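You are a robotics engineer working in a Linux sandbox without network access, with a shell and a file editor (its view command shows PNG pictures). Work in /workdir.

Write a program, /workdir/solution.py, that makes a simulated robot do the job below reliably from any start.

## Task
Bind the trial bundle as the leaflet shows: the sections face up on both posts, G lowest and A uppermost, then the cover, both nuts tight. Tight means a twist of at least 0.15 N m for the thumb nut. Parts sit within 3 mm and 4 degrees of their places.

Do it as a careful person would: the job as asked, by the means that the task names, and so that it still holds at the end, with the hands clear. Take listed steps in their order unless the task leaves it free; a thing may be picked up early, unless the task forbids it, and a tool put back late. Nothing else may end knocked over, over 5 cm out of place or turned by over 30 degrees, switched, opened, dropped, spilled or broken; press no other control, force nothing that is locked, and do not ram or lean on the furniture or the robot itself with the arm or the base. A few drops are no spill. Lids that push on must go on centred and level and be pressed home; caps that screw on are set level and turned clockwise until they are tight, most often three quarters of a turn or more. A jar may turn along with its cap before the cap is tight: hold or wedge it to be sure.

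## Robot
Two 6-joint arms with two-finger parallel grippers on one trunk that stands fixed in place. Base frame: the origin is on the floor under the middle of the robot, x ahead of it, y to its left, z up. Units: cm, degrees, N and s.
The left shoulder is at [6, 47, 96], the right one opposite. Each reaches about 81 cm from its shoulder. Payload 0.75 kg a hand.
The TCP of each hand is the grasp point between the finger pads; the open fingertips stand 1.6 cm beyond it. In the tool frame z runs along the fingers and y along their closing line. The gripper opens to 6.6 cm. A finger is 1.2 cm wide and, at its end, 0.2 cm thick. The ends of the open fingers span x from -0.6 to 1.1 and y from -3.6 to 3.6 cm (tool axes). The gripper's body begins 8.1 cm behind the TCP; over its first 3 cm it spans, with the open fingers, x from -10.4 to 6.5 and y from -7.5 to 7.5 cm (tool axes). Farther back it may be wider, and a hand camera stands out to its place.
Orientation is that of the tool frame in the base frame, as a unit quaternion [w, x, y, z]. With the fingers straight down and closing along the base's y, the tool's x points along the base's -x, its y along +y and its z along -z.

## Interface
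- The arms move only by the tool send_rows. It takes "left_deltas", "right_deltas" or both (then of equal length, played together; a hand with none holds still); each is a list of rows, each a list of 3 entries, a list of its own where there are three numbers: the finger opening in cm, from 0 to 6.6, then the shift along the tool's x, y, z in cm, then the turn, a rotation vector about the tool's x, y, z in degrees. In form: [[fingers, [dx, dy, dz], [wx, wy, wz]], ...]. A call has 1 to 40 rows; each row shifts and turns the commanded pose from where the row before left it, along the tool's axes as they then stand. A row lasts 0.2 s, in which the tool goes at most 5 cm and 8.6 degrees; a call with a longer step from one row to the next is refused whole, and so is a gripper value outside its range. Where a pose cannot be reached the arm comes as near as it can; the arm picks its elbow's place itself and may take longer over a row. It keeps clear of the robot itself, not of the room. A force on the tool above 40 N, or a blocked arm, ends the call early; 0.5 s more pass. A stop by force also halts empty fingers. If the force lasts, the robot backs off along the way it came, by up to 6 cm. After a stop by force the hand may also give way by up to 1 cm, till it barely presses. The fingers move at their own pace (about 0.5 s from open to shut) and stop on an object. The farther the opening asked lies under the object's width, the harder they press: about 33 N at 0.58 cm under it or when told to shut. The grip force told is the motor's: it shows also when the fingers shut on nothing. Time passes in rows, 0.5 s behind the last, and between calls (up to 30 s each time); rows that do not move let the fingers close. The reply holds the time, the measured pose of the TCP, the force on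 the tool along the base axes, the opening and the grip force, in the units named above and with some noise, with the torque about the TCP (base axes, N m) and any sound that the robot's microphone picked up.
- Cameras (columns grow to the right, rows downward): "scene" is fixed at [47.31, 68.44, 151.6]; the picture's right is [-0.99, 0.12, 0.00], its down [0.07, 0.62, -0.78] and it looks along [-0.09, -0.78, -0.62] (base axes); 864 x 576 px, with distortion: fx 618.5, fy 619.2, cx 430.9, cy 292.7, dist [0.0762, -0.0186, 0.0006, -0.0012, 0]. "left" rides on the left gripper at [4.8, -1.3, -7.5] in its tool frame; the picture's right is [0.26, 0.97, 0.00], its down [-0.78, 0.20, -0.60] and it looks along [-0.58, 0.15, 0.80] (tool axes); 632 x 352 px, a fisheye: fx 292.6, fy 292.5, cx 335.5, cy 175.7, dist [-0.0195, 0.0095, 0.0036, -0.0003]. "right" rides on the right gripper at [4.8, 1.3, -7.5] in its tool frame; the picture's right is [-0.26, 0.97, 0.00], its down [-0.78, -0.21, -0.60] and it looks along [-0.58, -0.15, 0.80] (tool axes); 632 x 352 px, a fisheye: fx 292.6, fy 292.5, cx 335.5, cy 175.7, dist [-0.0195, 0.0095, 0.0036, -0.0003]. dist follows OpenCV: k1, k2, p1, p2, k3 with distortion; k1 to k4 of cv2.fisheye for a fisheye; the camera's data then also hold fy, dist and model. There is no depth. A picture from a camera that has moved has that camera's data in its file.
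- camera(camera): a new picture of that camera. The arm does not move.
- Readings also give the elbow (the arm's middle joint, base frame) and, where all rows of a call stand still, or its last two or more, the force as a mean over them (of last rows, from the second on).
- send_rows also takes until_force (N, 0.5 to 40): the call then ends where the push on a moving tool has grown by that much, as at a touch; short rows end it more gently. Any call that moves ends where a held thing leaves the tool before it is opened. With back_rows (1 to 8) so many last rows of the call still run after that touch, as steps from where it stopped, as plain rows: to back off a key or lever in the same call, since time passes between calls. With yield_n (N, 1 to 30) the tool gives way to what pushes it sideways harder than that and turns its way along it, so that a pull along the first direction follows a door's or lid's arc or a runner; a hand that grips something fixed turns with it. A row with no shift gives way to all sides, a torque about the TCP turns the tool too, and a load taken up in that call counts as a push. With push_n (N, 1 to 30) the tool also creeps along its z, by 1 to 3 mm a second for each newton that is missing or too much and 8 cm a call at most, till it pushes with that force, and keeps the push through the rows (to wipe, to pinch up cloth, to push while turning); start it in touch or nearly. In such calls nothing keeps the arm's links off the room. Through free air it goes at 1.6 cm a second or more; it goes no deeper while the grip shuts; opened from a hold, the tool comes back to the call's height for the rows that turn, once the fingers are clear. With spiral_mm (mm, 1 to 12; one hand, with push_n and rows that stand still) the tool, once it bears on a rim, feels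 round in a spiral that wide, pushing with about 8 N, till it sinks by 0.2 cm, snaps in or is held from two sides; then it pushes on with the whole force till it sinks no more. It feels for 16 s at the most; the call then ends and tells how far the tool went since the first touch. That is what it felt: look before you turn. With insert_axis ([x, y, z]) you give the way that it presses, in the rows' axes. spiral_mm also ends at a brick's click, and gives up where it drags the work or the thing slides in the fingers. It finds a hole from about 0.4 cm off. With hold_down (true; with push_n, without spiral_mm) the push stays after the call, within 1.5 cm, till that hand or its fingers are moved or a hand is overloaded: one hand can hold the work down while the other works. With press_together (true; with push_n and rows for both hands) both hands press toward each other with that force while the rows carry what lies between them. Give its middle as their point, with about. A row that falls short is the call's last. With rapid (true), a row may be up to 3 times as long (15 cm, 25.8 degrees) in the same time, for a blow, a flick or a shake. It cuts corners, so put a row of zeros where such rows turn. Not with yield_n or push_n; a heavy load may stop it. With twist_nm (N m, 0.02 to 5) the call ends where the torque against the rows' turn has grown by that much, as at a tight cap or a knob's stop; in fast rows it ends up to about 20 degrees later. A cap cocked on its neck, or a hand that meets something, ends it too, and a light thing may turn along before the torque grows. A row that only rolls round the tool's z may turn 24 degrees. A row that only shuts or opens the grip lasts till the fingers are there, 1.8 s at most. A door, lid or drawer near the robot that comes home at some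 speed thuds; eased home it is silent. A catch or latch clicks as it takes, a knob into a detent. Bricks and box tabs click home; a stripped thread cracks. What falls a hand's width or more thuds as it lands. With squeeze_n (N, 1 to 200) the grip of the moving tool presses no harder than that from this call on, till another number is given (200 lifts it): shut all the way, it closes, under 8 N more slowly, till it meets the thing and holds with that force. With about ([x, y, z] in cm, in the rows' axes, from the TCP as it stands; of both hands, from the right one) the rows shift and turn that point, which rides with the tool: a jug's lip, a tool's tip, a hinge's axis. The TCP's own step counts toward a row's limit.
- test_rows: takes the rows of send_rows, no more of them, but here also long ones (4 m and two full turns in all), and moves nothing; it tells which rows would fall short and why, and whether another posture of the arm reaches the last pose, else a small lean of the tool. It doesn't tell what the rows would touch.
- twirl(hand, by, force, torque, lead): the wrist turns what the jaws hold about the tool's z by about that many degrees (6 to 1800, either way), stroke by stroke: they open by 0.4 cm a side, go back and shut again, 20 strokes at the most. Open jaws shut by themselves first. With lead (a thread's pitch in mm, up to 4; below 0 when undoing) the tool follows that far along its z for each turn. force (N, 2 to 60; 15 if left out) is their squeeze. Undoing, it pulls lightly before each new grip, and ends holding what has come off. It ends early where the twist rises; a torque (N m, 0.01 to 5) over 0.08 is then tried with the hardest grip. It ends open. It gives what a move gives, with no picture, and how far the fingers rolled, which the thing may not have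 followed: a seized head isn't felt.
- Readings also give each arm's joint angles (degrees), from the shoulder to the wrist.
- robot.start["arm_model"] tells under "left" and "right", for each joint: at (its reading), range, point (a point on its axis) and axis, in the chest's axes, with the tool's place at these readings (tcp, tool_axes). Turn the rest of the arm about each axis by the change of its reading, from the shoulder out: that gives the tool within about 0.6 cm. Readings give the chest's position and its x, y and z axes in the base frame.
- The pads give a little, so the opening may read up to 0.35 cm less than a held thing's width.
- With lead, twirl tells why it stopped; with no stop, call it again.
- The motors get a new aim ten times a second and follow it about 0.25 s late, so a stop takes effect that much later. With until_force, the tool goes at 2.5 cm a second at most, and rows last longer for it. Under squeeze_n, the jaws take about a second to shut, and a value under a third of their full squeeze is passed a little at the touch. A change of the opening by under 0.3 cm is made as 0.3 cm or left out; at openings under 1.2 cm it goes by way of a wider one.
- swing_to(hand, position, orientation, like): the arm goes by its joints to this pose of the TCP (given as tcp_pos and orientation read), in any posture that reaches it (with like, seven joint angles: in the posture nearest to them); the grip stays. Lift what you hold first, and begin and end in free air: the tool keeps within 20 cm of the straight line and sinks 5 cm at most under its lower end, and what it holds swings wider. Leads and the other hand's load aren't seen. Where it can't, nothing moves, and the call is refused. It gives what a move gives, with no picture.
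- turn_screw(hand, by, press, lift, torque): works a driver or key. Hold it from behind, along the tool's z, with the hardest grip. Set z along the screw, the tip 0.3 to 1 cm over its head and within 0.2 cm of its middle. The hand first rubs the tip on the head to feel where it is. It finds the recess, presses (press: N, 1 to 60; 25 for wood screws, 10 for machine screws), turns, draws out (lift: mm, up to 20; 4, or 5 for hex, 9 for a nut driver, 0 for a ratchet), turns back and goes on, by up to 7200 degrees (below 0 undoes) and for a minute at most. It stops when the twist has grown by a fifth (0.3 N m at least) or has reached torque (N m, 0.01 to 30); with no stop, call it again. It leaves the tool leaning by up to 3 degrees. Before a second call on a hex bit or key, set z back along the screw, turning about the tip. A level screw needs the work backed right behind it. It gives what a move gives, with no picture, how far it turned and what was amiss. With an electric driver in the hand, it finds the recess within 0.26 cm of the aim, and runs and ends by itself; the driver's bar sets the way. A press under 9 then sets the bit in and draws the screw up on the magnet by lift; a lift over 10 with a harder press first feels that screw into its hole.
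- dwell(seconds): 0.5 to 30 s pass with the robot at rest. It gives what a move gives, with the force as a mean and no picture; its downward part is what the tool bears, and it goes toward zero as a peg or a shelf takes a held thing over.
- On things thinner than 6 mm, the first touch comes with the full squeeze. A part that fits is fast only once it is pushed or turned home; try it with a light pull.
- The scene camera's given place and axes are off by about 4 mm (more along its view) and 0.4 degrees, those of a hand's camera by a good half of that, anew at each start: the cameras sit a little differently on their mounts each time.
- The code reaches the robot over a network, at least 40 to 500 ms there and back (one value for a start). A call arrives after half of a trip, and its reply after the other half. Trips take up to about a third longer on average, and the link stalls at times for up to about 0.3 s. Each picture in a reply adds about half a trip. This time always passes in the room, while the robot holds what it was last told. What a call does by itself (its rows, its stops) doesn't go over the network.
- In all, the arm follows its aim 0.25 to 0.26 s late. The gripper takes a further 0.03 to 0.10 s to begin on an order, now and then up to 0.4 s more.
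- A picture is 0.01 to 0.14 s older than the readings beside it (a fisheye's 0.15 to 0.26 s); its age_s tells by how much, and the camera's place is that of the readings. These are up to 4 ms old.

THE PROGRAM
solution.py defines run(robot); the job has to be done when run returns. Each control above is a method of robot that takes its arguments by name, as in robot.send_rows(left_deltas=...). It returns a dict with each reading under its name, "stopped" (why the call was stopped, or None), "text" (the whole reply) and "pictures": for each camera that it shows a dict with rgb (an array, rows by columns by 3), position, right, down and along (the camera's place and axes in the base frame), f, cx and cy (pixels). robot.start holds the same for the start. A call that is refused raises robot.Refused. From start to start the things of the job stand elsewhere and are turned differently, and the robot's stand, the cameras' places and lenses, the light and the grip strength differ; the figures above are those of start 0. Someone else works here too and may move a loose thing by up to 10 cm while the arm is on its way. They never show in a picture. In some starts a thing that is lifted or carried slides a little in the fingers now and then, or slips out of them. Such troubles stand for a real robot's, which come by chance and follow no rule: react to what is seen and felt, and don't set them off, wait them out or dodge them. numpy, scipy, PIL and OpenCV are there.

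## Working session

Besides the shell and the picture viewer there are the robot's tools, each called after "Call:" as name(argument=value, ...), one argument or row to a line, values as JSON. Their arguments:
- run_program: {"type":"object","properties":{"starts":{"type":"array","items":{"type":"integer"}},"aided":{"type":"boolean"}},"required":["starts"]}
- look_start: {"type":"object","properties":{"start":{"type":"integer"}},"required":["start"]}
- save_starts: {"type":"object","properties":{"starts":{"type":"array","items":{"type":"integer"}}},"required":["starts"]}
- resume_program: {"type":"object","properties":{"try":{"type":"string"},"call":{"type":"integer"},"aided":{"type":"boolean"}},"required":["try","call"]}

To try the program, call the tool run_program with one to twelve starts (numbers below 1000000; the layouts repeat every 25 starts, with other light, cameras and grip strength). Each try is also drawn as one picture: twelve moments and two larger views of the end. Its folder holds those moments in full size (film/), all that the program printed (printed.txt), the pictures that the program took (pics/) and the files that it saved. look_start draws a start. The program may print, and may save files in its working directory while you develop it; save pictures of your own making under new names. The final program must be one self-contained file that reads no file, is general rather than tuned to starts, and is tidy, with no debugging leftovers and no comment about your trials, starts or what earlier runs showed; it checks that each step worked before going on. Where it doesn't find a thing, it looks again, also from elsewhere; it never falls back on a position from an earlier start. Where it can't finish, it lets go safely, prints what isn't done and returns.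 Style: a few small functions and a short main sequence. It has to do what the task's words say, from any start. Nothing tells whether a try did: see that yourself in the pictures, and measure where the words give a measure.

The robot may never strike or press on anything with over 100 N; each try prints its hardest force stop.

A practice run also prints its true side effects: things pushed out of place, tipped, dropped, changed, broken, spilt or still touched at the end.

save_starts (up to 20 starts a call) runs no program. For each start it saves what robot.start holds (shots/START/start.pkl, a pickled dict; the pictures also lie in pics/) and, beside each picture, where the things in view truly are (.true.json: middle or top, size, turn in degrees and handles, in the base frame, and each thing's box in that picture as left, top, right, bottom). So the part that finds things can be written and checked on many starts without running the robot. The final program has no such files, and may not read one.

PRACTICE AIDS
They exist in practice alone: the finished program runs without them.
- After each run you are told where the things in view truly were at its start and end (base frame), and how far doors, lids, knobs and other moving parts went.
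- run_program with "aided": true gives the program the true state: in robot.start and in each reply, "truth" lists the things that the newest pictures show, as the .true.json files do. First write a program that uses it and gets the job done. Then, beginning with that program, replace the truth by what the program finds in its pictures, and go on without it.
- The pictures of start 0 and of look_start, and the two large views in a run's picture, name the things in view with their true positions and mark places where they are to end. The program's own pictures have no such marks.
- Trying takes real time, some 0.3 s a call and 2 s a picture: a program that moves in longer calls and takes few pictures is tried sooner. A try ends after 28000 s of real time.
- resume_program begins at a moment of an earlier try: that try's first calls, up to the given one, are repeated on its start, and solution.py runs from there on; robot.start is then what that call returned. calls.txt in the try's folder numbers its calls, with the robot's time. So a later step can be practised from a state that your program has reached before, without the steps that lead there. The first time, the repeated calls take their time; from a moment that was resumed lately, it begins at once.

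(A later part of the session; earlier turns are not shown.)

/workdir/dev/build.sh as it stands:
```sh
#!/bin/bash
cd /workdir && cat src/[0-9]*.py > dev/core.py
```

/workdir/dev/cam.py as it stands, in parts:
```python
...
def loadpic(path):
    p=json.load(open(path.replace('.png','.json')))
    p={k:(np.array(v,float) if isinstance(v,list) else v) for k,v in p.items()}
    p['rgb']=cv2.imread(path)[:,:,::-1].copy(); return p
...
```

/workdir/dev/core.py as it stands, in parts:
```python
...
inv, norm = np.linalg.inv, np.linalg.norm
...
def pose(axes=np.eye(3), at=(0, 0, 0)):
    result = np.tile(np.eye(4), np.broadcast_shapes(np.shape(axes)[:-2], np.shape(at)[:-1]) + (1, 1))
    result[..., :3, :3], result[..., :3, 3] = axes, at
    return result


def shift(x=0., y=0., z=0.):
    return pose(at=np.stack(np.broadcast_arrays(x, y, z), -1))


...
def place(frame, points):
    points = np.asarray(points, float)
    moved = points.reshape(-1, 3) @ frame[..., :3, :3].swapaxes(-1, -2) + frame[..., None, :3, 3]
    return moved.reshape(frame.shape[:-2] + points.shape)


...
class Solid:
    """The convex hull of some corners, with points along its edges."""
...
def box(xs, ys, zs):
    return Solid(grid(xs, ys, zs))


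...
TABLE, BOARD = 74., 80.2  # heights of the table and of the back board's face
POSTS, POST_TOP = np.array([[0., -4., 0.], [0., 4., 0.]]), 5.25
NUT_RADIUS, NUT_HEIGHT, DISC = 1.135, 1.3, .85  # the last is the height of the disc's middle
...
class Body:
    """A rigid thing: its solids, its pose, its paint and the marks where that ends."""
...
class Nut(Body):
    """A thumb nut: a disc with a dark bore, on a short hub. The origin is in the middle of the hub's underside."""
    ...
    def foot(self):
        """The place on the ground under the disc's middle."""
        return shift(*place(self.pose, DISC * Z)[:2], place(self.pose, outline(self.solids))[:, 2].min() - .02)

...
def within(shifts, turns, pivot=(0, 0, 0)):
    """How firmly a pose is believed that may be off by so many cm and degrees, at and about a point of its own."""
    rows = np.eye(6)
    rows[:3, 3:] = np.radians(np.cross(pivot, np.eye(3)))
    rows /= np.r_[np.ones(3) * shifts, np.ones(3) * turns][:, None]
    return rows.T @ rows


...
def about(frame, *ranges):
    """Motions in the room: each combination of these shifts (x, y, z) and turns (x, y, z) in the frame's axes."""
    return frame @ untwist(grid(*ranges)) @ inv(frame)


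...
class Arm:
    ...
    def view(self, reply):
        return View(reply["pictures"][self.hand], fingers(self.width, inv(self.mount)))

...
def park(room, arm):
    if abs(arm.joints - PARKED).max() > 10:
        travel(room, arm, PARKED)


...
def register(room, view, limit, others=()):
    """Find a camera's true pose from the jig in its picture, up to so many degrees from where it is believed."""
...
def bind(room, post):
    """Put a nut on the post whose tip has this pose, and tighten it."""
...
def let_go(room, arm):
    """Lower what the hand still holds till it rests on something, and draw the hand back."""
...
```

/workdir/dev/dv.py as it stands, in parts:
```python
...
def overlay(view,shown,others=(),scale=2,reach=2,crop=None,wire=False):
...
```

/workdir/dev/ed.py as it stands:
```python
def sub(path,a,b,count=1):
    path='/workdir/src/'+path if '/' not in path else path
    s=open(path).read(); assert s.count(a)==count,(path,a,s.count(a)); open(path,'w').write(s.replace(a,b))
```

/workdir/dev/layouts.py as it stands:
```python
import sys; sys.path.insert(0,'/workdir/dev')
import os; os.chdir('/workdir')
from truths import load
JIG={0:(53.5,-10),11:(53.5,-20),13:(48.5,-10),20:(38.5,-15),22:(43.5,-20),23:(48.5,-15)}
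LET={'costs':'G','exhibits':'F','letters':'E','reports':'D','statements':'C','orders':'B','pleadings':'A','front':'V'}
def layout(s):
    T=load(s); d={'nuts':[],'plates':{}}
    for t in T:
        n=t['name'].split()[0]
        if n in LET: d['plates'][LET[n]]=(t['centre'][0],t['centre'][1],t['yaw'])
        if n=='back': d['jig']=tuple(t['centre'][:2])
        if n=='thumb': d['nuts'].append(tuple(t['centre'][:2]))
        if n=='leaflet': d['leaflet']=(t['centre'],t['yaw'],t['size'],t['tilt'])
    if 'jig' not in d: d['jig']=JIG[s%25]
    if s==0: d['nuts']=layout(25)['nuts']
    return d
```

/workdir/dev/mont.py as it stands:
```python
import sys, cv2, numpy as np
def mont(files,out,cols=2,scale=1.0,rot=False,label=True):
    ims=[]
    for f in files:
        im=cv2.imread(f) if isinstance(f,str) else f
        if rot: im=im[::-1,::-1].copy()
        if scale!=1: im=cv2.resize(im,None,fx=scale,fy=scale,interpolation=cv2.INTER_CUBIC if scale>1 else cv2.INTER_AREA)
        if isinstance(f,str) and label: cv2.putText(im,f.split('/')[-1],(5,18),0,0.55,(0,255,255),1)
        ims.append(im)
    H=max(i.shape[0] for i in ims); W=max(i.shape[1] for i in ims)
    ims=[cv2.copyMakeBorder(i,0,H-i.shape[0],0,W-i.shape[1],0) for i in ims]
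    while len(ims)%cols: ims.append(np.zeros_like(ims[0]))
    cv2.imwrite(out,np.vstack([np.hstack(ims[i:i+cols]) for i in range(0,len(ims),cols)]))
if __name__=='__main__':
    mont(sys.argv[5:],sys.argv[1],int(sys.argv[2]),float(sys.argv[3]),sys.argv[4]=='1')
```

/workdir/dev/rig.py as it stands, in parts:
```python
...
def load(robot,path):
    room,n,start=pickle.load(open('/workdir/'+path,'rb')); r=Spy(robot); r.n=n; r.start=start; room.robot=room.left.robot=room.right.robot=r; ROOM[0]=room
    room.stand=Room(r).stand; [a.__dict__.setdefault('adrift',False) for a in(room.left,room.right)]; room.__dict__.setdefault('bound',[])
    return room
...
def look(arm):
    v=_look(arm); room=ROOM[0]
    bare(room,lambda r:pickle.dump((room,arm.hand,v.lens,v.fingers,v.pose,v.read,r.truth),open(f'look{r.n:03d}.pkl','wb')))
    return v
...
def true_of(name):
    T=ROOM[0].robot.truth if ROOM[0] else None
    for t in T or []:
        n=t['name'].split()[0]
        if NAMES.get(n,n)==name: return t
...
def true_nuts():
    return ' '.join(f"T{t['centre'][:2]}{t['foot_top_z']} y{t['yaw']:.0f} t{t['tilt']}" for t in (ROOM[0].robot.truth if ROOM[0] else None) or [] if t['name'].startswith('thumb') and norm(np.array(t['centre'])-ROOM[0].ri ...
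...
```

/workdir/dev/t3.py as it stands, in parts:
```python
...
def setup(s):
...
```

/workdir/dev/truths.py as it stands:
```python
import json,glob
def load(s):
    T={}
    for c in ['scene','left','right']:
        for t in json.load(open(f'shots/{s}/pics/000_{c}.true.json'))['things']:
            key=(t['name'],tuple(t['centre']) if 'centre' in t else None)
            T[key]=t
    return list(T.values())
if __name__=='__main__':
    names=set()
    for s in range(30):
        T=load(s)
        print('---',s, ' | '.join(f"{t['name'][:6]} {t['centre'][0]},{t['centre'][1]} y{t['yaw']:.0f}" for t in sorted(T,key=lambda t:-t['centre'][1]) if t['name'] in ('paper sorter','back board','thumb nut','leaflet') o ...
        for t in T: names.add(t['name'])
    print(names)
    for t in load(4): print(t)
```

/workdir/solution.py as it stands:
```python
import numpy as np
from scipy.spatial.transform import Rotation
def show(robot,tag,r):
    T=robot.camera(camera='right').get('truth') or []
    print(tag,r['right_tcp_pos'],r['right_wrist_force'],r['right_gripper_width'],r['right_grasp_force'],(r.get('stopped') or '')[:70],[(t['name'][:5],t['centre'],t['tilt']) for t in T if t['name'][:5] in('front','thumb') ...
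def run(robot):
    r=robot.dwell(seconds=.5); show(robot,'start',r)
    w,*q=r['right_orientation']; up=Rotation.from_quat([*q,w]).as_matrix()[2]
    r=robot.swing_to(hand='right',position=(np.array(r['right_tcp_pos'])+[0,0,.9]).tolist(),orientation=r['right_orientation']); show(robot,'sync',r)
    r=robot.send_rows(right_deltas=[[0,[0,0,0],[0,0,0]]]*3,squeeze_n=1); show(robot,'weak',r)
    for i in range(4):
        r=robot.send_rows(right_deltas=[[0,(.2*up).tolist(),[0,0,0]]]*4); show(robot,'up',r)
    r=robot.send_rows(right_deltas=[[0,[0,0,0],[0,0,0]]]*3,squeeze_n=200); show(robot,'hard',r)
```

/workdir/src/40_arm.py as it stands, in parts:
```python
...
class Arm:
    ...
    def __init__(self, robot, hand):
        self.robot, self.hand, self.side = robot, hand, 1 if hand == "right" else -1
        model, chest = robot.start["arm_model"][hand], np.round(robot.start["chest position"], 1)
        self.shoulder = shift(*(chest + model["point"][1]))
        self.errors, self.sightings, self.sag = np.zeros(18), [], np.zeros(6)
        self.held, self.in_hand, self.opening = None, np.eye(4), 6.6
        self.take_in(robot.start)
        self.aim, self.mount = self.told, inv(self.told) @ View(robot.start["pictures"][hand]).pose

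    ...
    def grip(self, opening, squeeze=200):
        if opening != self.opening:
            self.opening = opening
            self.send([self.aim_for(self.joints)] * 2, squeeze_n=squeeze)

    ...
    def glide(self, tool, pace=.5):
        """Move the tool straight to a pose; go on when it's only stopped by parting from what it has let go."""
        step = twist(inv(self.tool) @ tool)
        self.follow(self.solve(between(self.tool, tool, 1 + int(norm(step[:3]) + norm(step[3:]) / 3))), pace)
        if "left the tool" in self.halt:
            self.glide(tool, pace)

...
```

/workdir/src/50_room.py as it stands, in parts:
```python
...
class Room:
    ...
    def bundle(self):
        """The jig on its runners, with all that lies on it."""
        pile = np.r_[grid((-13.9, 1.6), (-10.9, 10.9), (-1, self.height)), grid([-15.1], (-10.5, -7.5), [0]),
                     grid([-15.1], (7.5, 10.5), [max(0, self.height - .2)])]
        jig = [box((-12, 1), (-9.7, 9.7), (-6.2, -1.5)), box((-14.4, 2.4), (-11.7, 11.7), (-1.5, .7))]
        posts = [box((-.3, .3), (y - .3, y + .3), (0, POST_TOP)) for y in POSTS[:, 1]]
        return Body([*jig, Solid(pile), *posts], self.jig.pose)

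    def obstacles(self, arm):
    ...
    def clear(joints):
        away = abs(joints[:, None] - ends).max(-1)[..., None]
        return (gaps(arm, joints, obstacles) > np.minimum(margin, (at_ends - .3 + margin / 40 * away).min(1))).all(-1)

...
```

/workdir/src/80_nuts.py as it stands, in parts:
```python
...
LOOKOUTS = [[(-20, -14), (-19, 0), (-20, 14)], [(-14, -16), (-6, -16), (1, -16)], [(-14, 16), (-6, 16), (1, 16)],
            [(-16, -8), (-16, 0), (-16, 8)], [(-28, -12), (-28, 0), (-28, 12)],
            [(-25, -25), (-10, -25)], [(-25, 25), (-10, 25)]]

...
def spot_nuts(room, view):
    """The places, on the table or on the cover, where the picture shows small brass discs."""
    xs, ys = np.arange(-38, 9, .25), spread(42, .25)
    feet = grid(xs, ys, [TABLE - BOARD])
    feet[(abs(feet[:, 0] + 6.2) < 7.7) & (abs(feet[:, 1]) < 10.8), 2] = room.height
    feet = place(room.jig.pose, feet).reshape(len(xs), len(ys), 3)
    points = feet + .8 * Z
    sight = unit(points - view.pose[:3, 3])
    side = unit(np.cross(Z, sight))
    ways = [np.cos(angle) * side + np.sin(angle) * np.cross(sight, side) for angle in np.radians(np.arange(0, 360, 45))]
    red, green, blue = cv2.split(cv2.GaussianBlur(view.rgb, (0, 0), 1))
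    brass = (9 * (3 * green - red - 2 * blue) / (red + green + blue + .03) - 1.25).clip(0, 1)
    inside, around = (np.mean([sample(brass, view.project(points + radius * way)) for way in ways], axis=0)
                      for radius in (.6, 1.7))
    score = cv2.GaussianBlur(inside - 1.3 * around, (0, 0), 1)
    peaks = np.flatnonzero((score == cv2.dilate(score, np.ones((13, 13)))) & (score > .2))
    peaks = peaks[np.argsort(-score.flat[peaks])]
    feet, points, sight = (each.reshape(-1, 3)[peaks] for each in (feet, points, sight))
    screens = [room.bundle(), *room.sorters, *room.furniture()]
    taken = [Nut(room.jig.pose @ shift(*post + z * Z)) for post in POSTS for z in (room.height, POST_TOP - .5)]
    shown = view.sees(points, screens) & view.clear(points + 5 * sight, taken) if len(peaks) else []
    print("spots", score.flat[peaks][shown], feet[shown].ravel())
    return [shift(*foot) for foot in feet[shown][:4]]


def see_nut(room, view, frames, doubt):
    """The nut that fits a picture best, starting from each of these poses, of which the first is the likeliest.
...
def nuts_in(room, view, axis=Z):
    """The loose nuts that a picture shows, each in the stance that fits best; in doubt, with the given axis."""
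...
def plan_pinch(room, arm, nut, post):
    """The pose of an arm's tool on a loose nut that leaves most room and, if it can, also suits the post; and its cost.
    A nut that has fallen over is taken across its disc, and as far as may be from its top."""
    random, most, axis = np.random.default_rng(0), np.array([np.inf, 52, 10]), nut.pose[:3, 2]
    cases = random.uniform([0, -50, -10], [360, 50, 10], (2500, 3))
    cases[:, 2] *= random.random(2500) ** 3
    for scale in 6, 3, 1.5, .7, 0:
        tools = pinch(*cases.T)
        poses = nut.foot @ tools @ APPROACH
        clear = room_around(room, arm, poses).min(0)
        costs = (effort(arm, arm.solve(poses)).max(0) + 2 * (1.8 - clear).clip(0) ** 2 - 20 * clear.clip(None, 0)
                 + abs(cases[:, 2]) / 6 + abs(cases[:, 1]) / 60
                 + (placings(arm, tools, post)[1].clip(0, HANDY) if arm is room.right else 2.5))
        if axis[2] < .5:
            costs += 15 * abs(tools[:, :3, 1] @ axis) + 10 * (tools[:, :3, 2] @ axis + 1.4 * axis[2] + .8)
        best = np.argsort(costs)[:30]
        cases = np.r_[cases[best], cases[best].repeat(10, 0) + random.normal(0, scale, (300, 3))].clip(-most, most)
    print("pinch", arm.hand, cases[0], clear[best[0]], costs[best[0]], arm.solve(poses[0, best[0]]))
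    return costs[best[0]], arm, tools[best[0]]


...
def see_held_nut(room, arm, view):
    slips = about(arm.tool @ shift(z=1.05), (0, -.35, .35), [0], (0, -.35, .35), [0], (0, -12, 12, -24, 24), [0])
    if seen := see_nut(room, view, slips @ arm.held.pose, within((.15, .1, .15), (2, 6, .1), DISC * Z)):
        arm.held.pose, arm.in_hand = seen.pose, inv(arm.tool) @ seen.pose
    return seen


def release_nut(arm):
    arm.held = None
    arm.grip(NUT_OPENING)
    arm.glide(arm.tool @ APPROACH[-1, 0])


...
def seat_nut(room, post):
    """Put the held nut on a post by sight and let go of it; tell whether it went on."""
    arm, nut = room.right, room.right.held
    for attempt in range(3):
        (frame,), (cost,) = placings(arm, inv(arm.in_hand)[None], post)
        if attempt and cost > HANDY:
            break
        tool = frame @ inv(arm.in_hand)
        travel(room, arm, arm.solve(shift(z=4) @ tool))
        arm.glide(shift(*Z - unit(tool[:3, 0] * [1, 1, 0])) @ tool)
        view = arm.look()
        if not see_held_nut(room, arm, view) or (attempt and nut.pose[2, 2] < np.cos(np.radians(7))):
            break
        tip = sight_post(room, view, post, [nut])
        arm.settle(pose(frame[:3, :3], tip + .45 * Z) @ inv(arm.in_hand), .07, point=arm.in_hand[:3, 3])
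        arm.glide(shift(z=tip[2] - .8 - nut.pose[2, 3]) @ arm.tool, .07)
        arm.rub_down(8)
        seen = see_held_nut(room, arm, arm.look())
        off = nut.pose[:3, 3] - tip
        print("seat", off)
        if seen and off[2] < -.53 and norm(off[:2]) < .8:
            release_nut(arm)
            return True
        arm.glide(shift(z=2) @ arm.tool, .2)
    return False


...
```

```bash
cd /workdir && cp keep/final_053.py solution.py && cat dev/nl7.py dev/hn1.py dev/rig.py; ls runs/053_start601 runs/053_start601/pics | head -20; ls runs/053_start601/pics | wc -l; tail -5 runs/053_start601/printed.txt
```

```text
import os; os.environ['OMP_NUM_THREADS']=os.environ['OPENBLAS_NUM_THREADS']='1'
from t3 import *
from multiprocessing import Pool
core.print=lambda *a:None
def one(s):
    room=setup(s); room.stack+=room.plates; room.unseen=[]
    for x in room.sorters: x.plates=[]
    for a in room.left,room.right: a.told=a.links(PARKED)[2]
    post=room.jig.pose@shift(0,-4,POST_TOP); arm=room.right; out=[]
    for spot in (-20,-3,TABLE-BOARD),(-7,2,room.height):
        for st in 1,2,7,11:
            nut=Nut(shift(*place(room.jig.pose,spot))@STANCES[st]); arm.held=None
            c,_,tool=plan_pinch(room,arm,nut,post); T=nut.foot@tool
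            arm.held,arm.in_hand=nut,squared(T,nut); f=resting_place(room,arm); t=f@inv(arm.in_hand)
            out.append(f"c{c:.0f} p{np.degrees(np.arccos(-T[2,2])):.0f}/{abs(T[:3,1]@nut.pose[:3,2])*57:.0f} r{np.degrees(np.arccos(-t[2,2])):.0f} L{np.degrees(np.arccos(f[2,2].clip(-1,1))):.0f}")
    return f"{s} x{room.jig.pose[0,3]:.0f} "+' | '.join(out)
if __name__=='__main__':
    for r in Pool(2).map(one,[0,1,2,4,7,9,12,16,20,23]): print(r)
import os; os.environ['OMP_NUM_THREADS']=os.environ['OPENBLAS_NUM_THREADS']='1'
import sys; sys.path.insert(0,'/workdir/dev')
from rig import *
core.print=lambda *a:None
I=[]
for s,ns in (601,(596,624,649,675,688,708)),(604,(789,801)):
    room=Room(Fake(s)); arm=room.right; arm.width=2.1; room.put_jig(shift(200,0,0))
    for n in ns:
        v=arm.view({'pictures':{'right':loadpic(f'/workdir/runs/053_start{s}/pics/{n}_right.png')}}); tool=v.pose@inv(arm.mount)
        fr=[tool@shift(x,0,z)@inv(pinch(0,t)) for x in(-.5,0,.5) for z in(-1,-.5,0,.5) for t in(-50,-35,-20,0,20,35)]
        N=[Nut(f) for f in fr]
        for e in N: e.met=fit(v,[e],{e:within((.4,.3,.4),(3,10,.1),DISC*Z)},[],(8,6,4,3,2,2))[0]
        b=max(N,key=lambda e:e.met@(2,-1)); h=inv(tool)@b.pose@shift(z=DISC)
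        print(s,n,b.met,h[:3,3],np.degrees(np.arctan2(h[0,2],-h[2,2])).round(),h[1,2].round(2),'tool tilt',np.degrees(np.arcsin(tool[2,0])).round())
        I.append(overlay(v,[b],[],scale=3,crop=(place(b.pose,.7*Z),170)))
cv2.imwrite('/workdir/view/a.png',np.vstack([np.hstack(I[:4]),np.hstack(I[4:8])]))
"""dev harness: checkpoints, timing, view log"""
from d2 import *
import time, os, traceback, gzip, copy as _copy
ROOM=[None]
def log(*a):
    if not ROOM[0]: return print(*a)
    with open('log.txt','a') as o: print(*a,file=o)
class Spy:
    """counts calls so that checkpoints can be resumed"""
    def __init__(s,robot): s._r=robot; s.n=0; s.start=robot.start; s.Refused=robot.Refused; s.truth=robot.start.get('truth')
    def __getattr__(s,k):
        f=getattr(s._r,k)
        def g(**kw):
            s.n+=1; r=f(**kw)
            if r.get('truth'): s.truth=r['truth']
            if r.get('stopped') and 'spiral_mm' in kw: log('  RUB',s.n,r['stopped'][30:70],r['text'].split('first touch:')[-1][:22].strip())
            elif r.get('stopped'): print('  STOP',s.n,k,r['stopped'][:70]); log('  STOP',s.n,k,r['stopped'],[(t['name'][:9],t['centre'],t['tilt']) for t in s.truth or []])
            if 'heard' in r.get('text','') or 'sound' in r.get('text',''): log('  SOUND',s.n,[l for l in r['text'].split('\n') if 'heard' in l or 'sound' in l])
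            with open('replies.txt','a') as o: o.write(f'#{s.n} {sys._getframe(1).f_code.co_name}<{sys._getframe(2).f_code.co_name}<{sys._getframe(3).f_code.co_name} {k} {({a:(len(b) if "deltas" in a else b) for a,b in kw.items()})}\n{r.get("text")}\n')
            return r
        return g
def bare(room,f):
    r=room.robot; keep=[(a,a.reply) for a in(room.left,room.right)]
    room.robot=room.left.robot=room.right.robot=None
    for a,rep in keep: a.reply={k:v for k,v in rep.items() if k!='pictures'}
    try: f(r)
    finally: room.robot=room.left.robot=room.right.robot=r
def save(room,tag):
    bare(room,lambda r:pickle.dump((room,r.n,r.start),open(f'ck_{tag}.pkl','wb')))
    log(f'== {tag} at call {room.robot.n} cpu {time.process_time():.0f}')
def begin(robot):
    ROOM[0]=Room(Spy(robot)); return ROOM[0]
def load(robot,path):
    room,n,start=pickle.load(open('/workdir/'+path,'rb')); r=Spy(robot); r.n=n; r.start=start; room.robot=room.left.robot=room.right.robot=r; ROOM[0]=room
    room.stand=Room(r).stand; [a.__dict__.setdefault('adrift',False) for a in(room.left,room.right)]; room.__dict__.setdefault('bound',[])
    return room
_look=core.Arm.look
def look(arm):
    v=_look(arm); room=ROOM[0]
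    bare(room,lambda r:pickle.dump((room,arm.hand,v.lens,v.fingers,v.pose,v.read,r.truth),open(f'look{r.n:03d}.pkl','wb')))
    return v
core.Arm.look=look
def relook(path):
    room,hand,lens,fingers,p,read,truth=pickle.load(open('/workdir/'+path,'rb')); v=View(lens,fingers); v.pose,v.read=p,read
    return room,getattr(room,hand),v,truth
_fit=core.fit
def logged(view,shown,free,others=(),*a):
    met=_fit(view,shown,free,others,*a); views=[view]
    if ROOM[0] and sys._getframe(1).f_code.co_name!='see_nut': cv2.imwrite(f'fit{ROOM[0].robot.n:03d}_{sys._getframe(1).f_code.co_name}.jpg',overlay(views[0],shown,others,scale=1.5 if views[0].fingers else 1),[cv2.IMWRITE_JPEG_QUALITY,88])
    return met
core.fit=logged
NAMES=dict(zip(['costs','exhibits','letters','reports','statements','orders','pleadings','front'],[e[0] for e in STACK]))
def true_of(name):
    T=ROOM[0].robot.truth if ROOM[0] else None
    for t in T or []:
        n=t['name'].split()[0]
        if NAMES.get(n,n)==name: return t
def true_holes(plate):
    t,b=true_of(plate.name),true_of('back')
    if not(t and b): return ''
    a=np.radians(t['yaw']+90); L=(6.2 if plate.name=='cover' else 6.9); k=np.radians(t['tilt'])
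    d=np.array(t['centre'])+L*np.array([np.cos(a)*np.cos(k),np.sin(a),-np.sin(k)])-b['centre']-[6.2,0,2.7+plate.thickness/2]
    return f"true {d} yaw {t['yaw']+90:.0f} tilt {t['tilt']}"
QUIET=['settle','lag']
def true_nuts():
    return ' '.join(f"T{t['centre'][:2]}{t['foot_top_z']} y{t['yaw']:.0f} t{t['tilt']}" for t in (ROOM[0].robot.truth if ROOM[0] else None) or [] if t['name'].startswith('thumb') and norm(np.array(t['centre'])-ROOM[0].right.tool[:3,3])<7)
def _print(*a,**k):
    if a[0] in QUIET:
        with open('quiet.txt','a') as o: print(ROOM[0].robot.n,*a,file=o)
        return
    if a[0]=='held' and a[4]==1 and abs(a[3][:3]).max()<.5 and abs(a[3][3:]).max()<2.5 and a[2][0]>.7*a[2][1]: return
    if a[0] in('holes','lies'):
        p=[p for p in ROOM[0].plates if p not in ROOM[0].stack][0]; a=(*a,true_holes(p))
    if a[0] in('nut','over','down','seat','stroke'): a=(*a,true_nuts())
    log(ROOM[0].robot.n if ROOM[0] else '',*a)
core.print=_print
def load_look(robot,d,n):
    start=load(robot,f'{d}/ck_survey.pkl').robot; start.n=n; room=relook(f'{d}/look{n:03d}.pkl')[0]
    room.robot=room.left.robot=room.right.robot=start; ROOM[0]=room; return room
runs/053_start601:
calls.txt
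film
film.png
pics
printed.txt
solution.py

runs/053_start601/pics:
000_left.json
000_left.png
000_right.json
000_right.png
000_scene.json
000_scene.png
010_scene.json
010_scene.png
015_left.json
015_left.png
020_left.json
214
Stopped, as a nut is not found. Not in place: a nut.
```

```bash
cd /workdir && cat > /tmp/e1.py <<'EOF'
import sys; sys.path.insert(0,'/workdir/dev')
from ed import sub
sub('40_arm.py','self.held, self.in_hand, self.opening = None, np.eye(4), 6.6','self.held, self.in_hand, self.opening, self.squeeze = None, np.eye(4), 6.6, 200')
sub('40_arm.py','''        if opening != self.opening:
            self.opening = opening
''','''        if (opening, squeeze) != (self.opening, self.squeeze):
            self.opening, self.squeeze = opening, squeeze
''')
sub('80_nuts.py','''    slips = about(arm.tool @ shift(z=1.05), (0, -.35, .35), [0], (0, -.35, .35), [0], (0, -12, 12, -24, 24), [0])
    if seen := see_nut(room, view, slips @ arm.held.pose, within((.15, .1, .15), (2, 6, .1), DISC * Z)):
        arm.held.pose, arm.in_hand = seen.pose, inv(arm.tool) @ seen.pose
    return seen
''','''    """Learn how the nut lies in the hand; if it is not near its place there, allow for a longer slip."""
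    for depths, doubt in ((0, -.35, .35), (.15, .1, .15)), ((-.5, -1, 0), (.4, .3, .4)):
        slips = about(arm.tool @ shift(z=1.05), (0, -.35, .35), [0], depths, [0], (0, -12, 12, -24, 24), [0])
        if seen := see_nut(room, view, slips @ arm.held.pose, within(doubt, (2, 6, .1), DISC * Z)):
            arm.held.pose, arm.in_hand = seen.pose, inv(arm.tool) @ seen.pose
            return seen


def stays_behind(arm):
    """Pull the nut up with the lightest grip; tell whether the fingers come away without it."""
    with suppress(Dropped):
        arm.grip(0, 1)
        arm.glide(shift(z=3) @ arm.tool, .1)
        arm.grip(0)
    return not arm.held
''')
sub('80_nuts.py','''        if seen and off[2] < -.53 and norm(off[:2]) < .8:
            release_nut(arm)
            return True
        arm.glide(shift(z=2) @ arm.tool, .2)
''','''        if (seen and off[2] < -.53 and norm(off[:2]) < .8) or stays_behind(arm):
            release_nut(arm)
            return True
''')
EOF
python3 /tmp/e1.py && dev/build.sh; grep -n "grip(" src/70_plates.py; ls runs/053_start601/pics | grep png | tail -22 | tr '\n' ' '; cat dev/t3.py | head -40
```

```text
92:    arm.grip(0)
118:        arm.grip(6.6)
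131:        arm.grip(3.4)
140:        arm.grip(3.4)
195:    right.grip(6.6)
210:    right.grip(4)
216:    left.grip(3)
218:    left.grip(6.6)
236:    left.grip(6.6)
301:    arm.grip(0)
313:        arm.grip(plate.thickness + wider)
653_right.png 664_right.png 675_right.png 688_right.png 695_right.png 708_right.png 715_right.png 732_right.png 847_right.png 851_right.png 855_right.png 860_right.png 864_right.png 868_right.png 873_right.png 877_right.png 881_right.png 885_right.png 891_right.png 895_right.png 899_right.png 903_right.png from d2 import *
from layouts import layout
import time
def setup(s):
    r=Fake(s); room=Room(r); L=layout(s); room.put_jig(shift(L['jig'][0]+6.2,L['jig'][1],BOARD)); room.unseen=[]
    by={('V' if p.name=='cover' else p.name[-1]):p for p in room.plates}
    for ks in('EAGC','VDBF'):
        c=np.mean([L['plates'][k] for k in ks],0); room.sorters.append(Sorter(shift(c[0],c[1],74)@turn(z=L['plates'][ks[0]][2]),[by[k] for k in ks]))
    for n in L['nuts']:
        b=Round(np.zeros((1,3)),NUT_RADIUS,0,NUT_HEIGHT); b.pose=shift(*n,TABLE); room.nuts=getattr(room,"nuts",[])+[Nut(b.pose)]
    for a in(room.left,room.right): a.told=a.links(np.array([0,-35,95,0,100,0.]))[2]
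    return room
def sa(plate,tool): return f"({tool[1,3]:.1f},{np.degrees(np.arctan2(tool[1,2],tool[0,2])):.0f}{'f' if tool[2,1]<0 else ''})"
if __name__=='__main__':
  for s in range(25):
    room=setup(s); out=[]; t=time.time()
    for p in room.plates:
        so=[x for x in room.sorters if p in x.slots][0]
        try:
            arm,tool,end=plan_pick(room,p); o=arm.hand[0]+sa(p,tool); del so.slots[p]
            if arm is room.left:
                arm.held=p; arm.in_hand=inv(tool); arm.told=end@tool; p.pose=end; q=meeting(room,p); tools,costs=taking_grasps(room,p); tool=tools[costs.argmin()]; o+=sa(p,tool); arm.held=None; arm.told=arm.links(np.array([0,-35,95,0,100,0.]))[2]
        except Unfinished as e: o='!!'+str(e); so.slots.pop(p,0); room.left.held=None
        out.append(o); room.stack.append(p)
    print(s,round(time.time()-t),' '.join(out))
```

```bash
cd /workdir && python3 dev/mont.py view/a.png 3 0.7 0 $(for n in 847 860 864 877 891 895; do echo runs/053_start601/pics/${n}_right.png; done); cat runs/053_start601/pics/860_right.json | head -c 600; grep -n "def layout" -A12 dev/layouts.py; grep -n "def overlay" -A14 dev/d2.py
```

```text
{"position": [25.86, -29.63, 94.8], "right": [-0.836, -0.0509, -0.5463], "down": [-0.2384, 0.9305, 0.2781], "along": [0.4942, 0.3628, -0.7901], "f": 292.6, "cx": 335.5, "cy": 175.7, "fy": 292.5, "dist": [-0.0195, 0.0095, 0.0036, -0.0003], "model": "fisheye", "age_s": 0.229}6:def layout(s):
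7-    T=load(s); d={'nuts':[],'plates':{}}
8-    for t in T:
9-        n=t['name'].split()[0]
10-        if n in LET: d['plates'][LET[n]]=(t['centre'][0],t['centre'][1],t['yaw'])
11-        if n=='back': d['jig']=tuple(t['centre'][:2])
12-        if n=='thumb': d['nuts'].append(tuple(t['centre'][:2]))
13-        if n=='leaflet': d['leaflet']=(t['centre'],t['yaw'],t['size'],t['tilt'])
14-    if 'jig' not in d: d['jig']=JIG[s%25]
15-    if s==0: d['nuts']=layout(25)['nuts']
16-    return d
7:def overlay(view,shown,others=(),scale=2,reach=2,crop=None,wire=(),gamma=1):
8-    im=cv2.resize(view.lens['rgb'][:,:,::-1],None,fx=scale,fy=scale,interpolation=cv2.INTER_CUBIC)
9-    if gamma!=1: im=(255*(im/255)**gamma).astype(np.uint8)
10-    for b in shown:
11-        pts,n,miss,w=crossings(view,b,[*shown,*others],reach)
12-        if not len(pts): continue
13-        px=view.project(pts)
14-        for p,nn,m,ww in zip(px,n,miss,w):
15-            c=(0,255,0) if ww>0 and abs(m)<1.2 else (0,0,255)
16-            cv2.circle(im,tuple(np.round(((p+.5)*scale-.5)*16).astype(int)),14,c,-1,cv2.LINE_AA,4)
17-    for b in wire:
18-        for s in b.solids:
19-            px=(view.project(place(b.pose,s.points))+.5)*scale-.5
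20-            cv2.polylines(im,[cv2.convexHull(px.astype(np.int32))],True,(255,255,0),1)
21-    if crop is not None:
```

View /workdir/view/a.png

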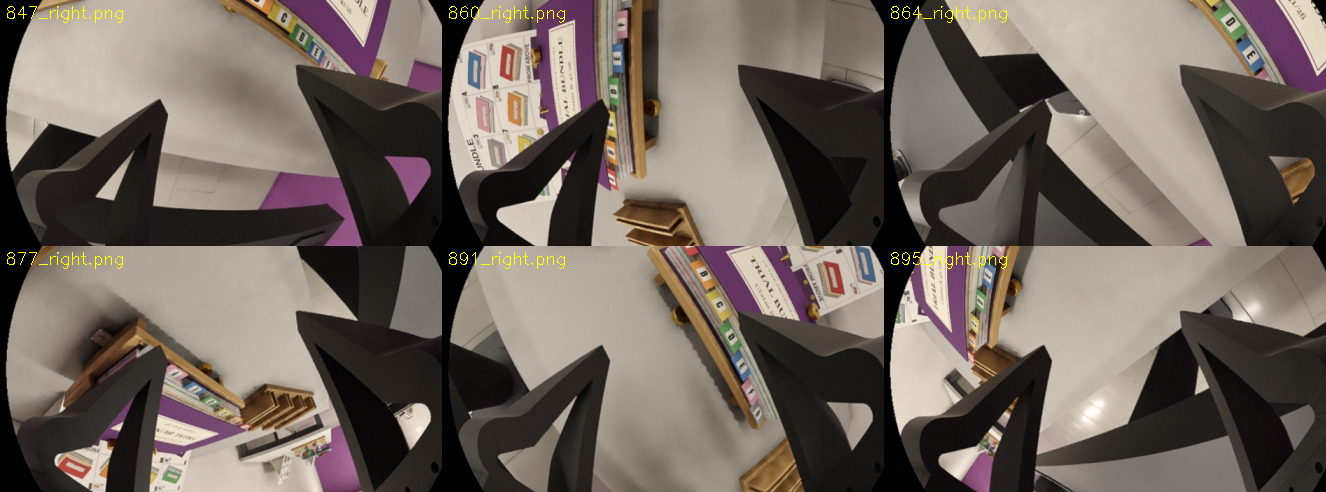

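```bash
cd /workdir && cat > /tmp/e2.py <<'EOF'
import sys; sys.path.insert(0,'/workdir/dev')
from ed import sub
sub('50_room.py','''        jig = [box((-12, 1), (-9.7, 9.7), (-6.2, -1.5)), box((-14.4, 2.4), (-11.7, 11.7), (-1.5, .7))]
        posts = [box((-.3, .3), (y - .3, y + .3), (0, POST_TOP)) for y in POSTS[:, 1]]
        return Body([*jig, Solid(pile), *posts], self.jig.pose)
''','''        runners = [box((-12, 1), (y - 1, y + 1), (-6.2, -1.5)) for y in (-8.7, 8.7)]
        posts = [box((-.3, .3), (y - .3, y + .3), (0, POST_TOP)) for y in POSTS[:, 1]]
        return Body([*runners, box((-14.4, 2.4), (-11.7, 11.7), (-1.5, .7)), Solid(pile), *posts], self.jig.pose)
''')
sub('80_nuts.py','''    feet[(abs(feet[:, 0] + 6.2) < 7.7) & (abs(feet[:, 1]) < 10.8), 2] = room.height
''','''    hidden = ~view.clear(place(room.jig.pose, feet + Z), [room.bundle()])
    feet[hidden & (abs(feet[:, 0] + 6.2) < 7.7) & (abs(feet[:, 1]) < 10.8), 2] = room.height
''')
EOF
python3 /tmp/e2.py && dev/build.sh; cat > dev/uj1.py <<'EOF'
import os; os.environ['OMP_NUM_THREADS']=os.environ['OPENBLAS_NUM_THREADS']='1'
from t3 import *
room=setup(601%25+25*0); room.stack+=room.plates; room.unseen=[]
for x in room.sorters: x.plates=[]
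for i,p in enumerate(room.stack): p.pose=room.jig.pose@shift(z=sum(q.thickness for q in room.stack[1:i+1]))
arm=room.right; arm.width=6.6
print(room.jig.pose[:3,3])
I=[]
for n in 860,877,891,895:
    v=arm.view({'pictures':{'right':loadpic(f'/workdir/runs/053_start601/pics/{n}_right.png')}})
    print(n,register(room,v,8)); t=time.time()
    N=list(nuts_in(room,v)); print([e.foot[:3,3] for e in N],time.time()-t)
    I.append(overlay(v,[room.jig,*N],[],scale=1.1,wire=[room.bundle()]))
cv2.imwrite('/workdir/view/a.png',np.vstack([np.hstack(I[:2]),np.hstack(I[2:])]))
post=room.jig.pose@shift(0,4,POST_TOP)
for x in -14,-13,-12.2,-11:
    nut=Nut(room.jig.pose@shift(x,4,TABLE-BOARD))
    for a in room.right,room.left: plan_pinch(room,a,nut,post)
EOF
cd dev && python3 uj1.py 2>&1 | grep -v "^nut" | cut -c1-200
```

```text
[ 54.7 -25.   80.2]
860 True
spots [0.5] [ 41.95 -21.25  74.  ]
stance [41, 20, 16, 22, 25, 25, 24, 18, 13, 30, 27, 25, 23, 29, 26, 27, 27, 17, 16, 21]
[array([ 42.5 , -21.02,  73.99])] 2.9375123977661133
877 True
spots [0.56] [ 42.2  -20.75  74.  ]
stance [40, 21, 29, 13, 12, 14, 18, 21, 26, 19, 11, 11, 12, 18, 19, 19, 26, 23, 27, 26]
[array([ 42.58, -20.41,  73.95])] 2.94136643409729
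891 True
spots [0.46] [ 41.95 -21.25  74.  ]
stance [29, 18, 10, 20, 17, 16, 17, 0, 21, 12, 13, 15, 14, 11, 14, 10, 13, 20, 21, 17]
[array([ 42.41, -21.1 ,  74.01])] 2.811159610748291
895 True
spots [0.53] [ 41.95 -21.    74.  ]
stance [29, 18, 29, 18, 16, 23, 12, 23, 16, 10, 20, 21, 19, 18, 16, 22, 17, 25, 28, 22]
[array([ 42.56, -20.57,  73.96])] 2.8337490558624268
pinch right [359.93 -52.    -0.06] 1.3465881 1.923958722166027 [  55.17   36.07  126.   -110.13   43.62  158.4 ]
pinch left [229.31 -23.02  -1.35] -2.4157944 inf [ 56.93  79.93  11.23  22.57  83.85 -74.95]
pinch right [ -3.81 -52.    -4.17] 0.6014366 4.895115688050186 [ 55.58  37.69 120.93 -99.22  45.25 147.58]
pinch left [229.31 -23.02  -1.35] -2.4157944 inf [ 56.28  79.93  11.23  22.62  84.11 -75.55]
pinch right [354.74 -52.    -0.02] 0.2662506 6.107802680692777 [  54.02   37.64  120.9  -102.41   43.93  153.  ]
pinch left [229.31 -23.02  -1.35] -2.4157944 inf [ 55.77  79.92  11.23  22.65  84.31 -76.01]
pinch right [359.99 -52.     3.43] -0.37220764 19.06319435901688 [  50.08   36.9   123.38 -116.94   40.65  161.93]
pinch left [229.31 -23.02  -1.35] -2.4157944 inf [ 55.02  79.91  11.23  22.71  84.61 -76.71]
```

View /workdir/view/a.png

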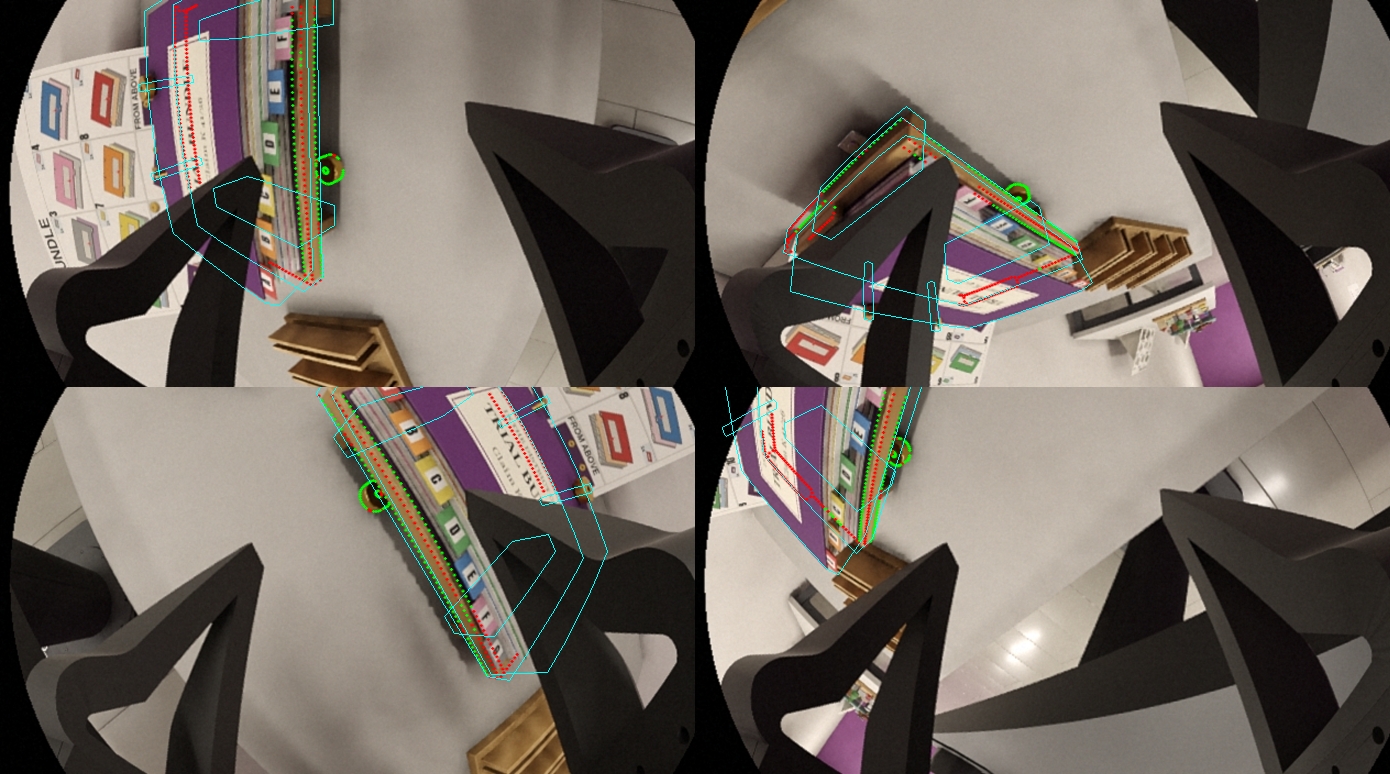

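```bash
cd /workdir && python3 - <<'EOF'
import sys; sys.path.insert(0,'/workdir/dev')
from ed import sub
sub('80_nuts.py','np.array([np.inf, 52, 10])','np.array([np.inf, 57, 10])')
sub('80_nuts.py','''[(-16, -8), (-16, 0), (-16, 8)], [(-28, -12), (-28, 0), (-28, 12)],
            [(-25, -25), (-10, -25)], [(-25, 25), (-10, 25)]]''','''[(-16, -8), (-16, 0), (-16, 8)], [(-28, -12), (-28, 0), (-28, 12)], [(-11, -4), (-11, 4)],
            [(-25, -25), (-10, -25)], [(-25, 25), (-10, 25)]]''')
EOF
dev/build.sh; cd dev; python3 uj1.py 2>&1 | grep "^pinch right" | cut -c1-200; cd ..; ls -d runs/052_start*; ls runs/052_start*/ck_r.pkl | head -3; grep -h "== r\|== n" runs/052_start*/log.txt | head -9; cat dev/dry2.py | head -60
```

```text
pinch right [ -0.06 -53.84  -0.01] 1.4472809 1.8548557856813632 [  55.77   36.99  126.22 -111.53   45.9   160.54]
pinch right [356.12 -56.91  -4.78] 0.8444443 4.098042987039021 [  57.16   40.12  121.18 -102.84   50.76  152.42]
pinch right [353.34 -57.     0.02] 0.4672928 5.14027114690926 [  55.93   40.32  120.41 -103.94   50.09  157.57]
pinch right [360.11 -57.    -0.05] 0.012359619 8.089687879493175 [  52.34   39.66  122.72 -116.06   47.59  161.02]
runs/052_start550
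runs/052_start553
runs/052_start555
runs/052_start556
runs/052_start557
runs/052_start559
runs/052_start562
runs/052_start564
runs/052_start565
runs/052_start567
runs/052_start568
runs/052_start572
runs/052_start550/ck_r.pkl
runs/052_start553/ck_r.pkl
runs/052_start555/ck_r.pkl
== r at call 525 cpu 43
== n0 at call 767 cpu 54
== n1 at call 1081 cpu 67
== r at call 505 cpu 42
== n0 at call 670 cpu 52
== n1 at call 935 cpu 77
== r at call 675 cpu 50
== n0 at call 822 cpu 60
== n1 at call 1032 cpu 71
"""dry run with perturbed things and arm errors; prints only troubles"""
import dry as D,sys,io,contextlib
from dry import *
from multiprocessing import Pool
core.shows_all=lambda *a:True; core.anchor=lambda r:None
_s=D.setup
def one(k):
    rnd=np.random.default_rng(k)
    def setup(s):
        room=_s(s); room.put_jig(shift(*rnd.normal(0,.4,2))@room.jig.pose@turn(z=rnd.normal(0,.4)))
        for x in room.sorters: x.move(x.pose@shift(*rnd.normal(0,SIG,2))@turn(z=rnd.normal(0,2*SIG))@inv(x.pose))
        for a in room.left,room.right: a.errors[:6]=rnd.normal(0,.7*ARM_DOUBT[:6])
        return room
    D.setup=setup; o=io.StringIO()
    with contextlib.redirect_stdout(o):
        try: D.dry(k%25,0)
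        except Exception as e: print('!!',repr(e),traceback.format_exc()[-300:])
    bad=[p.strip() for p in o.getvalue().split('|') if any(w in p for w in('!!','LIMIT','JUMP','margin 0'))]
    if bad: print(k,k%25,len(bad),*bad[:1],*bad[1:][-1:],sep=' | ',flush=True)
SIG=float(sys.argv[3])
Pool(2).map(one,range(int(sys.argv[1]),int(sys.argv[2])),1)
```

```bash
cd /workdir && sed -i "s/\[a.__dict__.setdefault('adrift',False) for a/[a.__dict__.setdefault('squeeze',200) for a/" dev/rig.py && cat > solution.py <<'EOF'
import sys; sys.path.insert(0,'/workdir/dev')
import os; os.environ['OMP_NUM_THREADS']=os.environ['OPENBLAS_NUM_THREADS']='1'
from rig import *
def run(robot):
    room=load(robot,'runs/052_start553/ck_r.pkl')
    sp,sh,sb=core.sight_post,core.see_held_nut,core.stays_behind; N=[0]; rubbed=[0]
    def sight(*a):
        N[0]+=1; return sp(*a)+(np.array([0,.75,0]) if N[0] in(1,3,4) else 0)
    rd=core.Arm.rub_down
    def rub(arm,f): rd(arm,f); rubbed[0]=1
    def see(room,arm,view):
        s=sh(room,arm,view); r=rubbed[0]; rubbed[0]=0
        print(room.robot.n,'held',bool(s),(arm.in_hand@shift(z=DISC))[:3,3],true_nuts())
        return None if r else s
    def stay(arm):
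        r=sb(arm); arm.look(); print(room.robot.n,'stays',r,arm.width,true_nuts(),true_of('cover')['centre'],true_of('cover')['tilt']); return r
    core.sight_post,core.see_held_nut,core.stays_behind,core.Arm.rub_down=sight,see,stay,rub
    try:
        park(room,room.left)
        for i,post in enumerate(POSTS):
            bind(room,room.jig.pose@shift(*(post+POST_TOP*Z)))
        print('DONE')
    except Exception as e:
        print(traceback.format_exc())
    for arm in room.right,room.left: let_go(room,arm)
EOF
```

```text
(no output)
```

Call:
resume_program(
  try="runs/052_start553",
  call=505,
  aided=true,
)

```text
start 553: the program ran to its end; ended at 1961 s after 548 calls; force stops 0; side effects: none; picture: runs/056_start553/film.png
truly, at the start (base frame, cm): costs section middle [48.0, 15.0, 83.5], turned 158.0 degrees; exhibits section middle [38.7, -34.0, 83.5], turned 30.0 degrees; letters section middle [52.1, 25.2, 83.5], turned 158.0 degrees; reports section middle [44.2, -43.5, 83.5], turned 30.0 degrees; statements section middle [46.0, 9.9, 83.5], turned 158.0 degrees; orders section middle [41.4, -38.8, 83.5], turned 30.0 degrees; pleadings section middle [50.1, 20.1, 83.5], turned 158.0 degrees; front cover middle [47.0, -48.3, 83.1], turned 30.0 degrees; thumb nut middle [31.6, -20.9, 74.6], turned 79.0 degrees; thumb nut middle [45.0, -0.3, 74.6], turned 115.0 degrees; back board middle [48.5, -15.0, 82.7], turned -90.0 degrees; paper sorter middle [49.0, 17.5, 76.5], turned -112.0 degrees; paper sorter middle [42.8, -41.2, 76.5], turned -60.0 degrees
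truly, at the end (base frame, cm): costs section middle [47.8, -14.9, 80.5], turned -90.0 degrees; exhibits section middle [47.8, -15.0, 81.0], turned -90.0 degrees; letters section middle [47.9, -14.9, 81.5], turned -90.0 degrees; reports section middle [47.8, -14.9, 82.2], turned -90.0 degrees; statements section middle [47.8, -14.9, 82.8], turned -90.0 degrees; orders section middle [47.9, -14.8, 83.4], turned -90.0 degrees; pleadings section middle [47.8, -14.9, 83.8], turned -90.0 degrees; front cover middle [48.5, -14.9, 84.2], turned -90.0 degrees; thumb nut middle [54.7, -18.9, 84.9], turned -43.0 degrees; thumb nut middle [54.7, -10.9, 84.9], turned -82.0 degrees
528 held True [-0.38  0.04  1.25] T[55.7, -18.4][86.1, 87.5] y-81 t2
541 held True [-0.59 -0.01  0.99] T[54.9, -18.2][84.9, 87.0] y-81 t16
546 stays False 2.04 T[55.1, -18.2][89.0, 91.1] y-81 t15 [48.4, -15.2, 84.2] 0
551 held True [-0.57 -0.    0.95] T[55.3, -18.7][86.5, 88.0] y-82 t2
564 held True [-0.58  0.    0.9 ] T[54.7, -19.1][84.8, 86.1] y-82 t1
569 stays False 2.04 T[54.7, -19.0][87.3, 88.7] y-85 t3 [48.6, -15.2, 84.2] 0
574 held True [-0.56 -0.02  0.86] T[55.4, -18.6][86.6, 88.1] y-86 t3
581 held True [-0.91 -0.04  0.74] T[54.6, -18.4][85.1, 87.0] y-81 t10
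586 stays False 1.92 T[55.0, -18.0][89.4, 91.3] y-81 t11 [48.6, -15.2, 84.2] 0
590 held True [-0.91 -0.05  0.71] T[46.7, -15.5][86.8, 89.0] y-22 t27
619 held True [ 0.   -0.02  1.1 ] T[55.4, -18.7][86.3, 87.6] y-41 t0
630 held True [0.06 0.02 0.74] T[55.0, -18.0][84.7, 86.4] y-38 t9
635 stays False 2.04 T[55.5, -17.7][89.3, 90.9] y-38 t7 [48.5, -15.1, 84.2] 0
640 held True [0.09 0.02 0.79] T[55.6, -18.5][86.2, 87.6] y-38 t2
649 held True [0.09 0.05 0.41] T[54.8, -19.0][84.8, 86.1] y-38 t0
  STOP 651 send_rows stopped in row 7 (right hand): the held thing left the tool; the comma
653 stays True 0.0 T[54.8, -19.0][84.8, 86.1] y-37 t0 [48.5, -15.0, 84.2] 0
818 held True [0.08 0.02 1.24] 
881 held True [0.07 0.03 1.22] T[55.4, -10.6][86.2, 87.5] y37 t0
894 held True [-0.24 -0.01  0.84] T[54.8, -10.9][84.8, 86.1] y42 t0
  STOP 896 send_rows stopped in row 6 (right hand): the held thing left the tool; the comma
898 stays True 0.0 T[54.8, -10.9][84.8, 86.1] y42 t0 [48.5, -15.0, 84.2] 0
DONE
```

```bash
cd /workdir && rm -rf keep/src_057 && cp -r src keep/src_057 && cp dev/sol_main.py solution.py && df -h . | tail -1; du -sh runs
```

```text
/dev/vda        252G   25G   57G  31% /
23G	runs
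```

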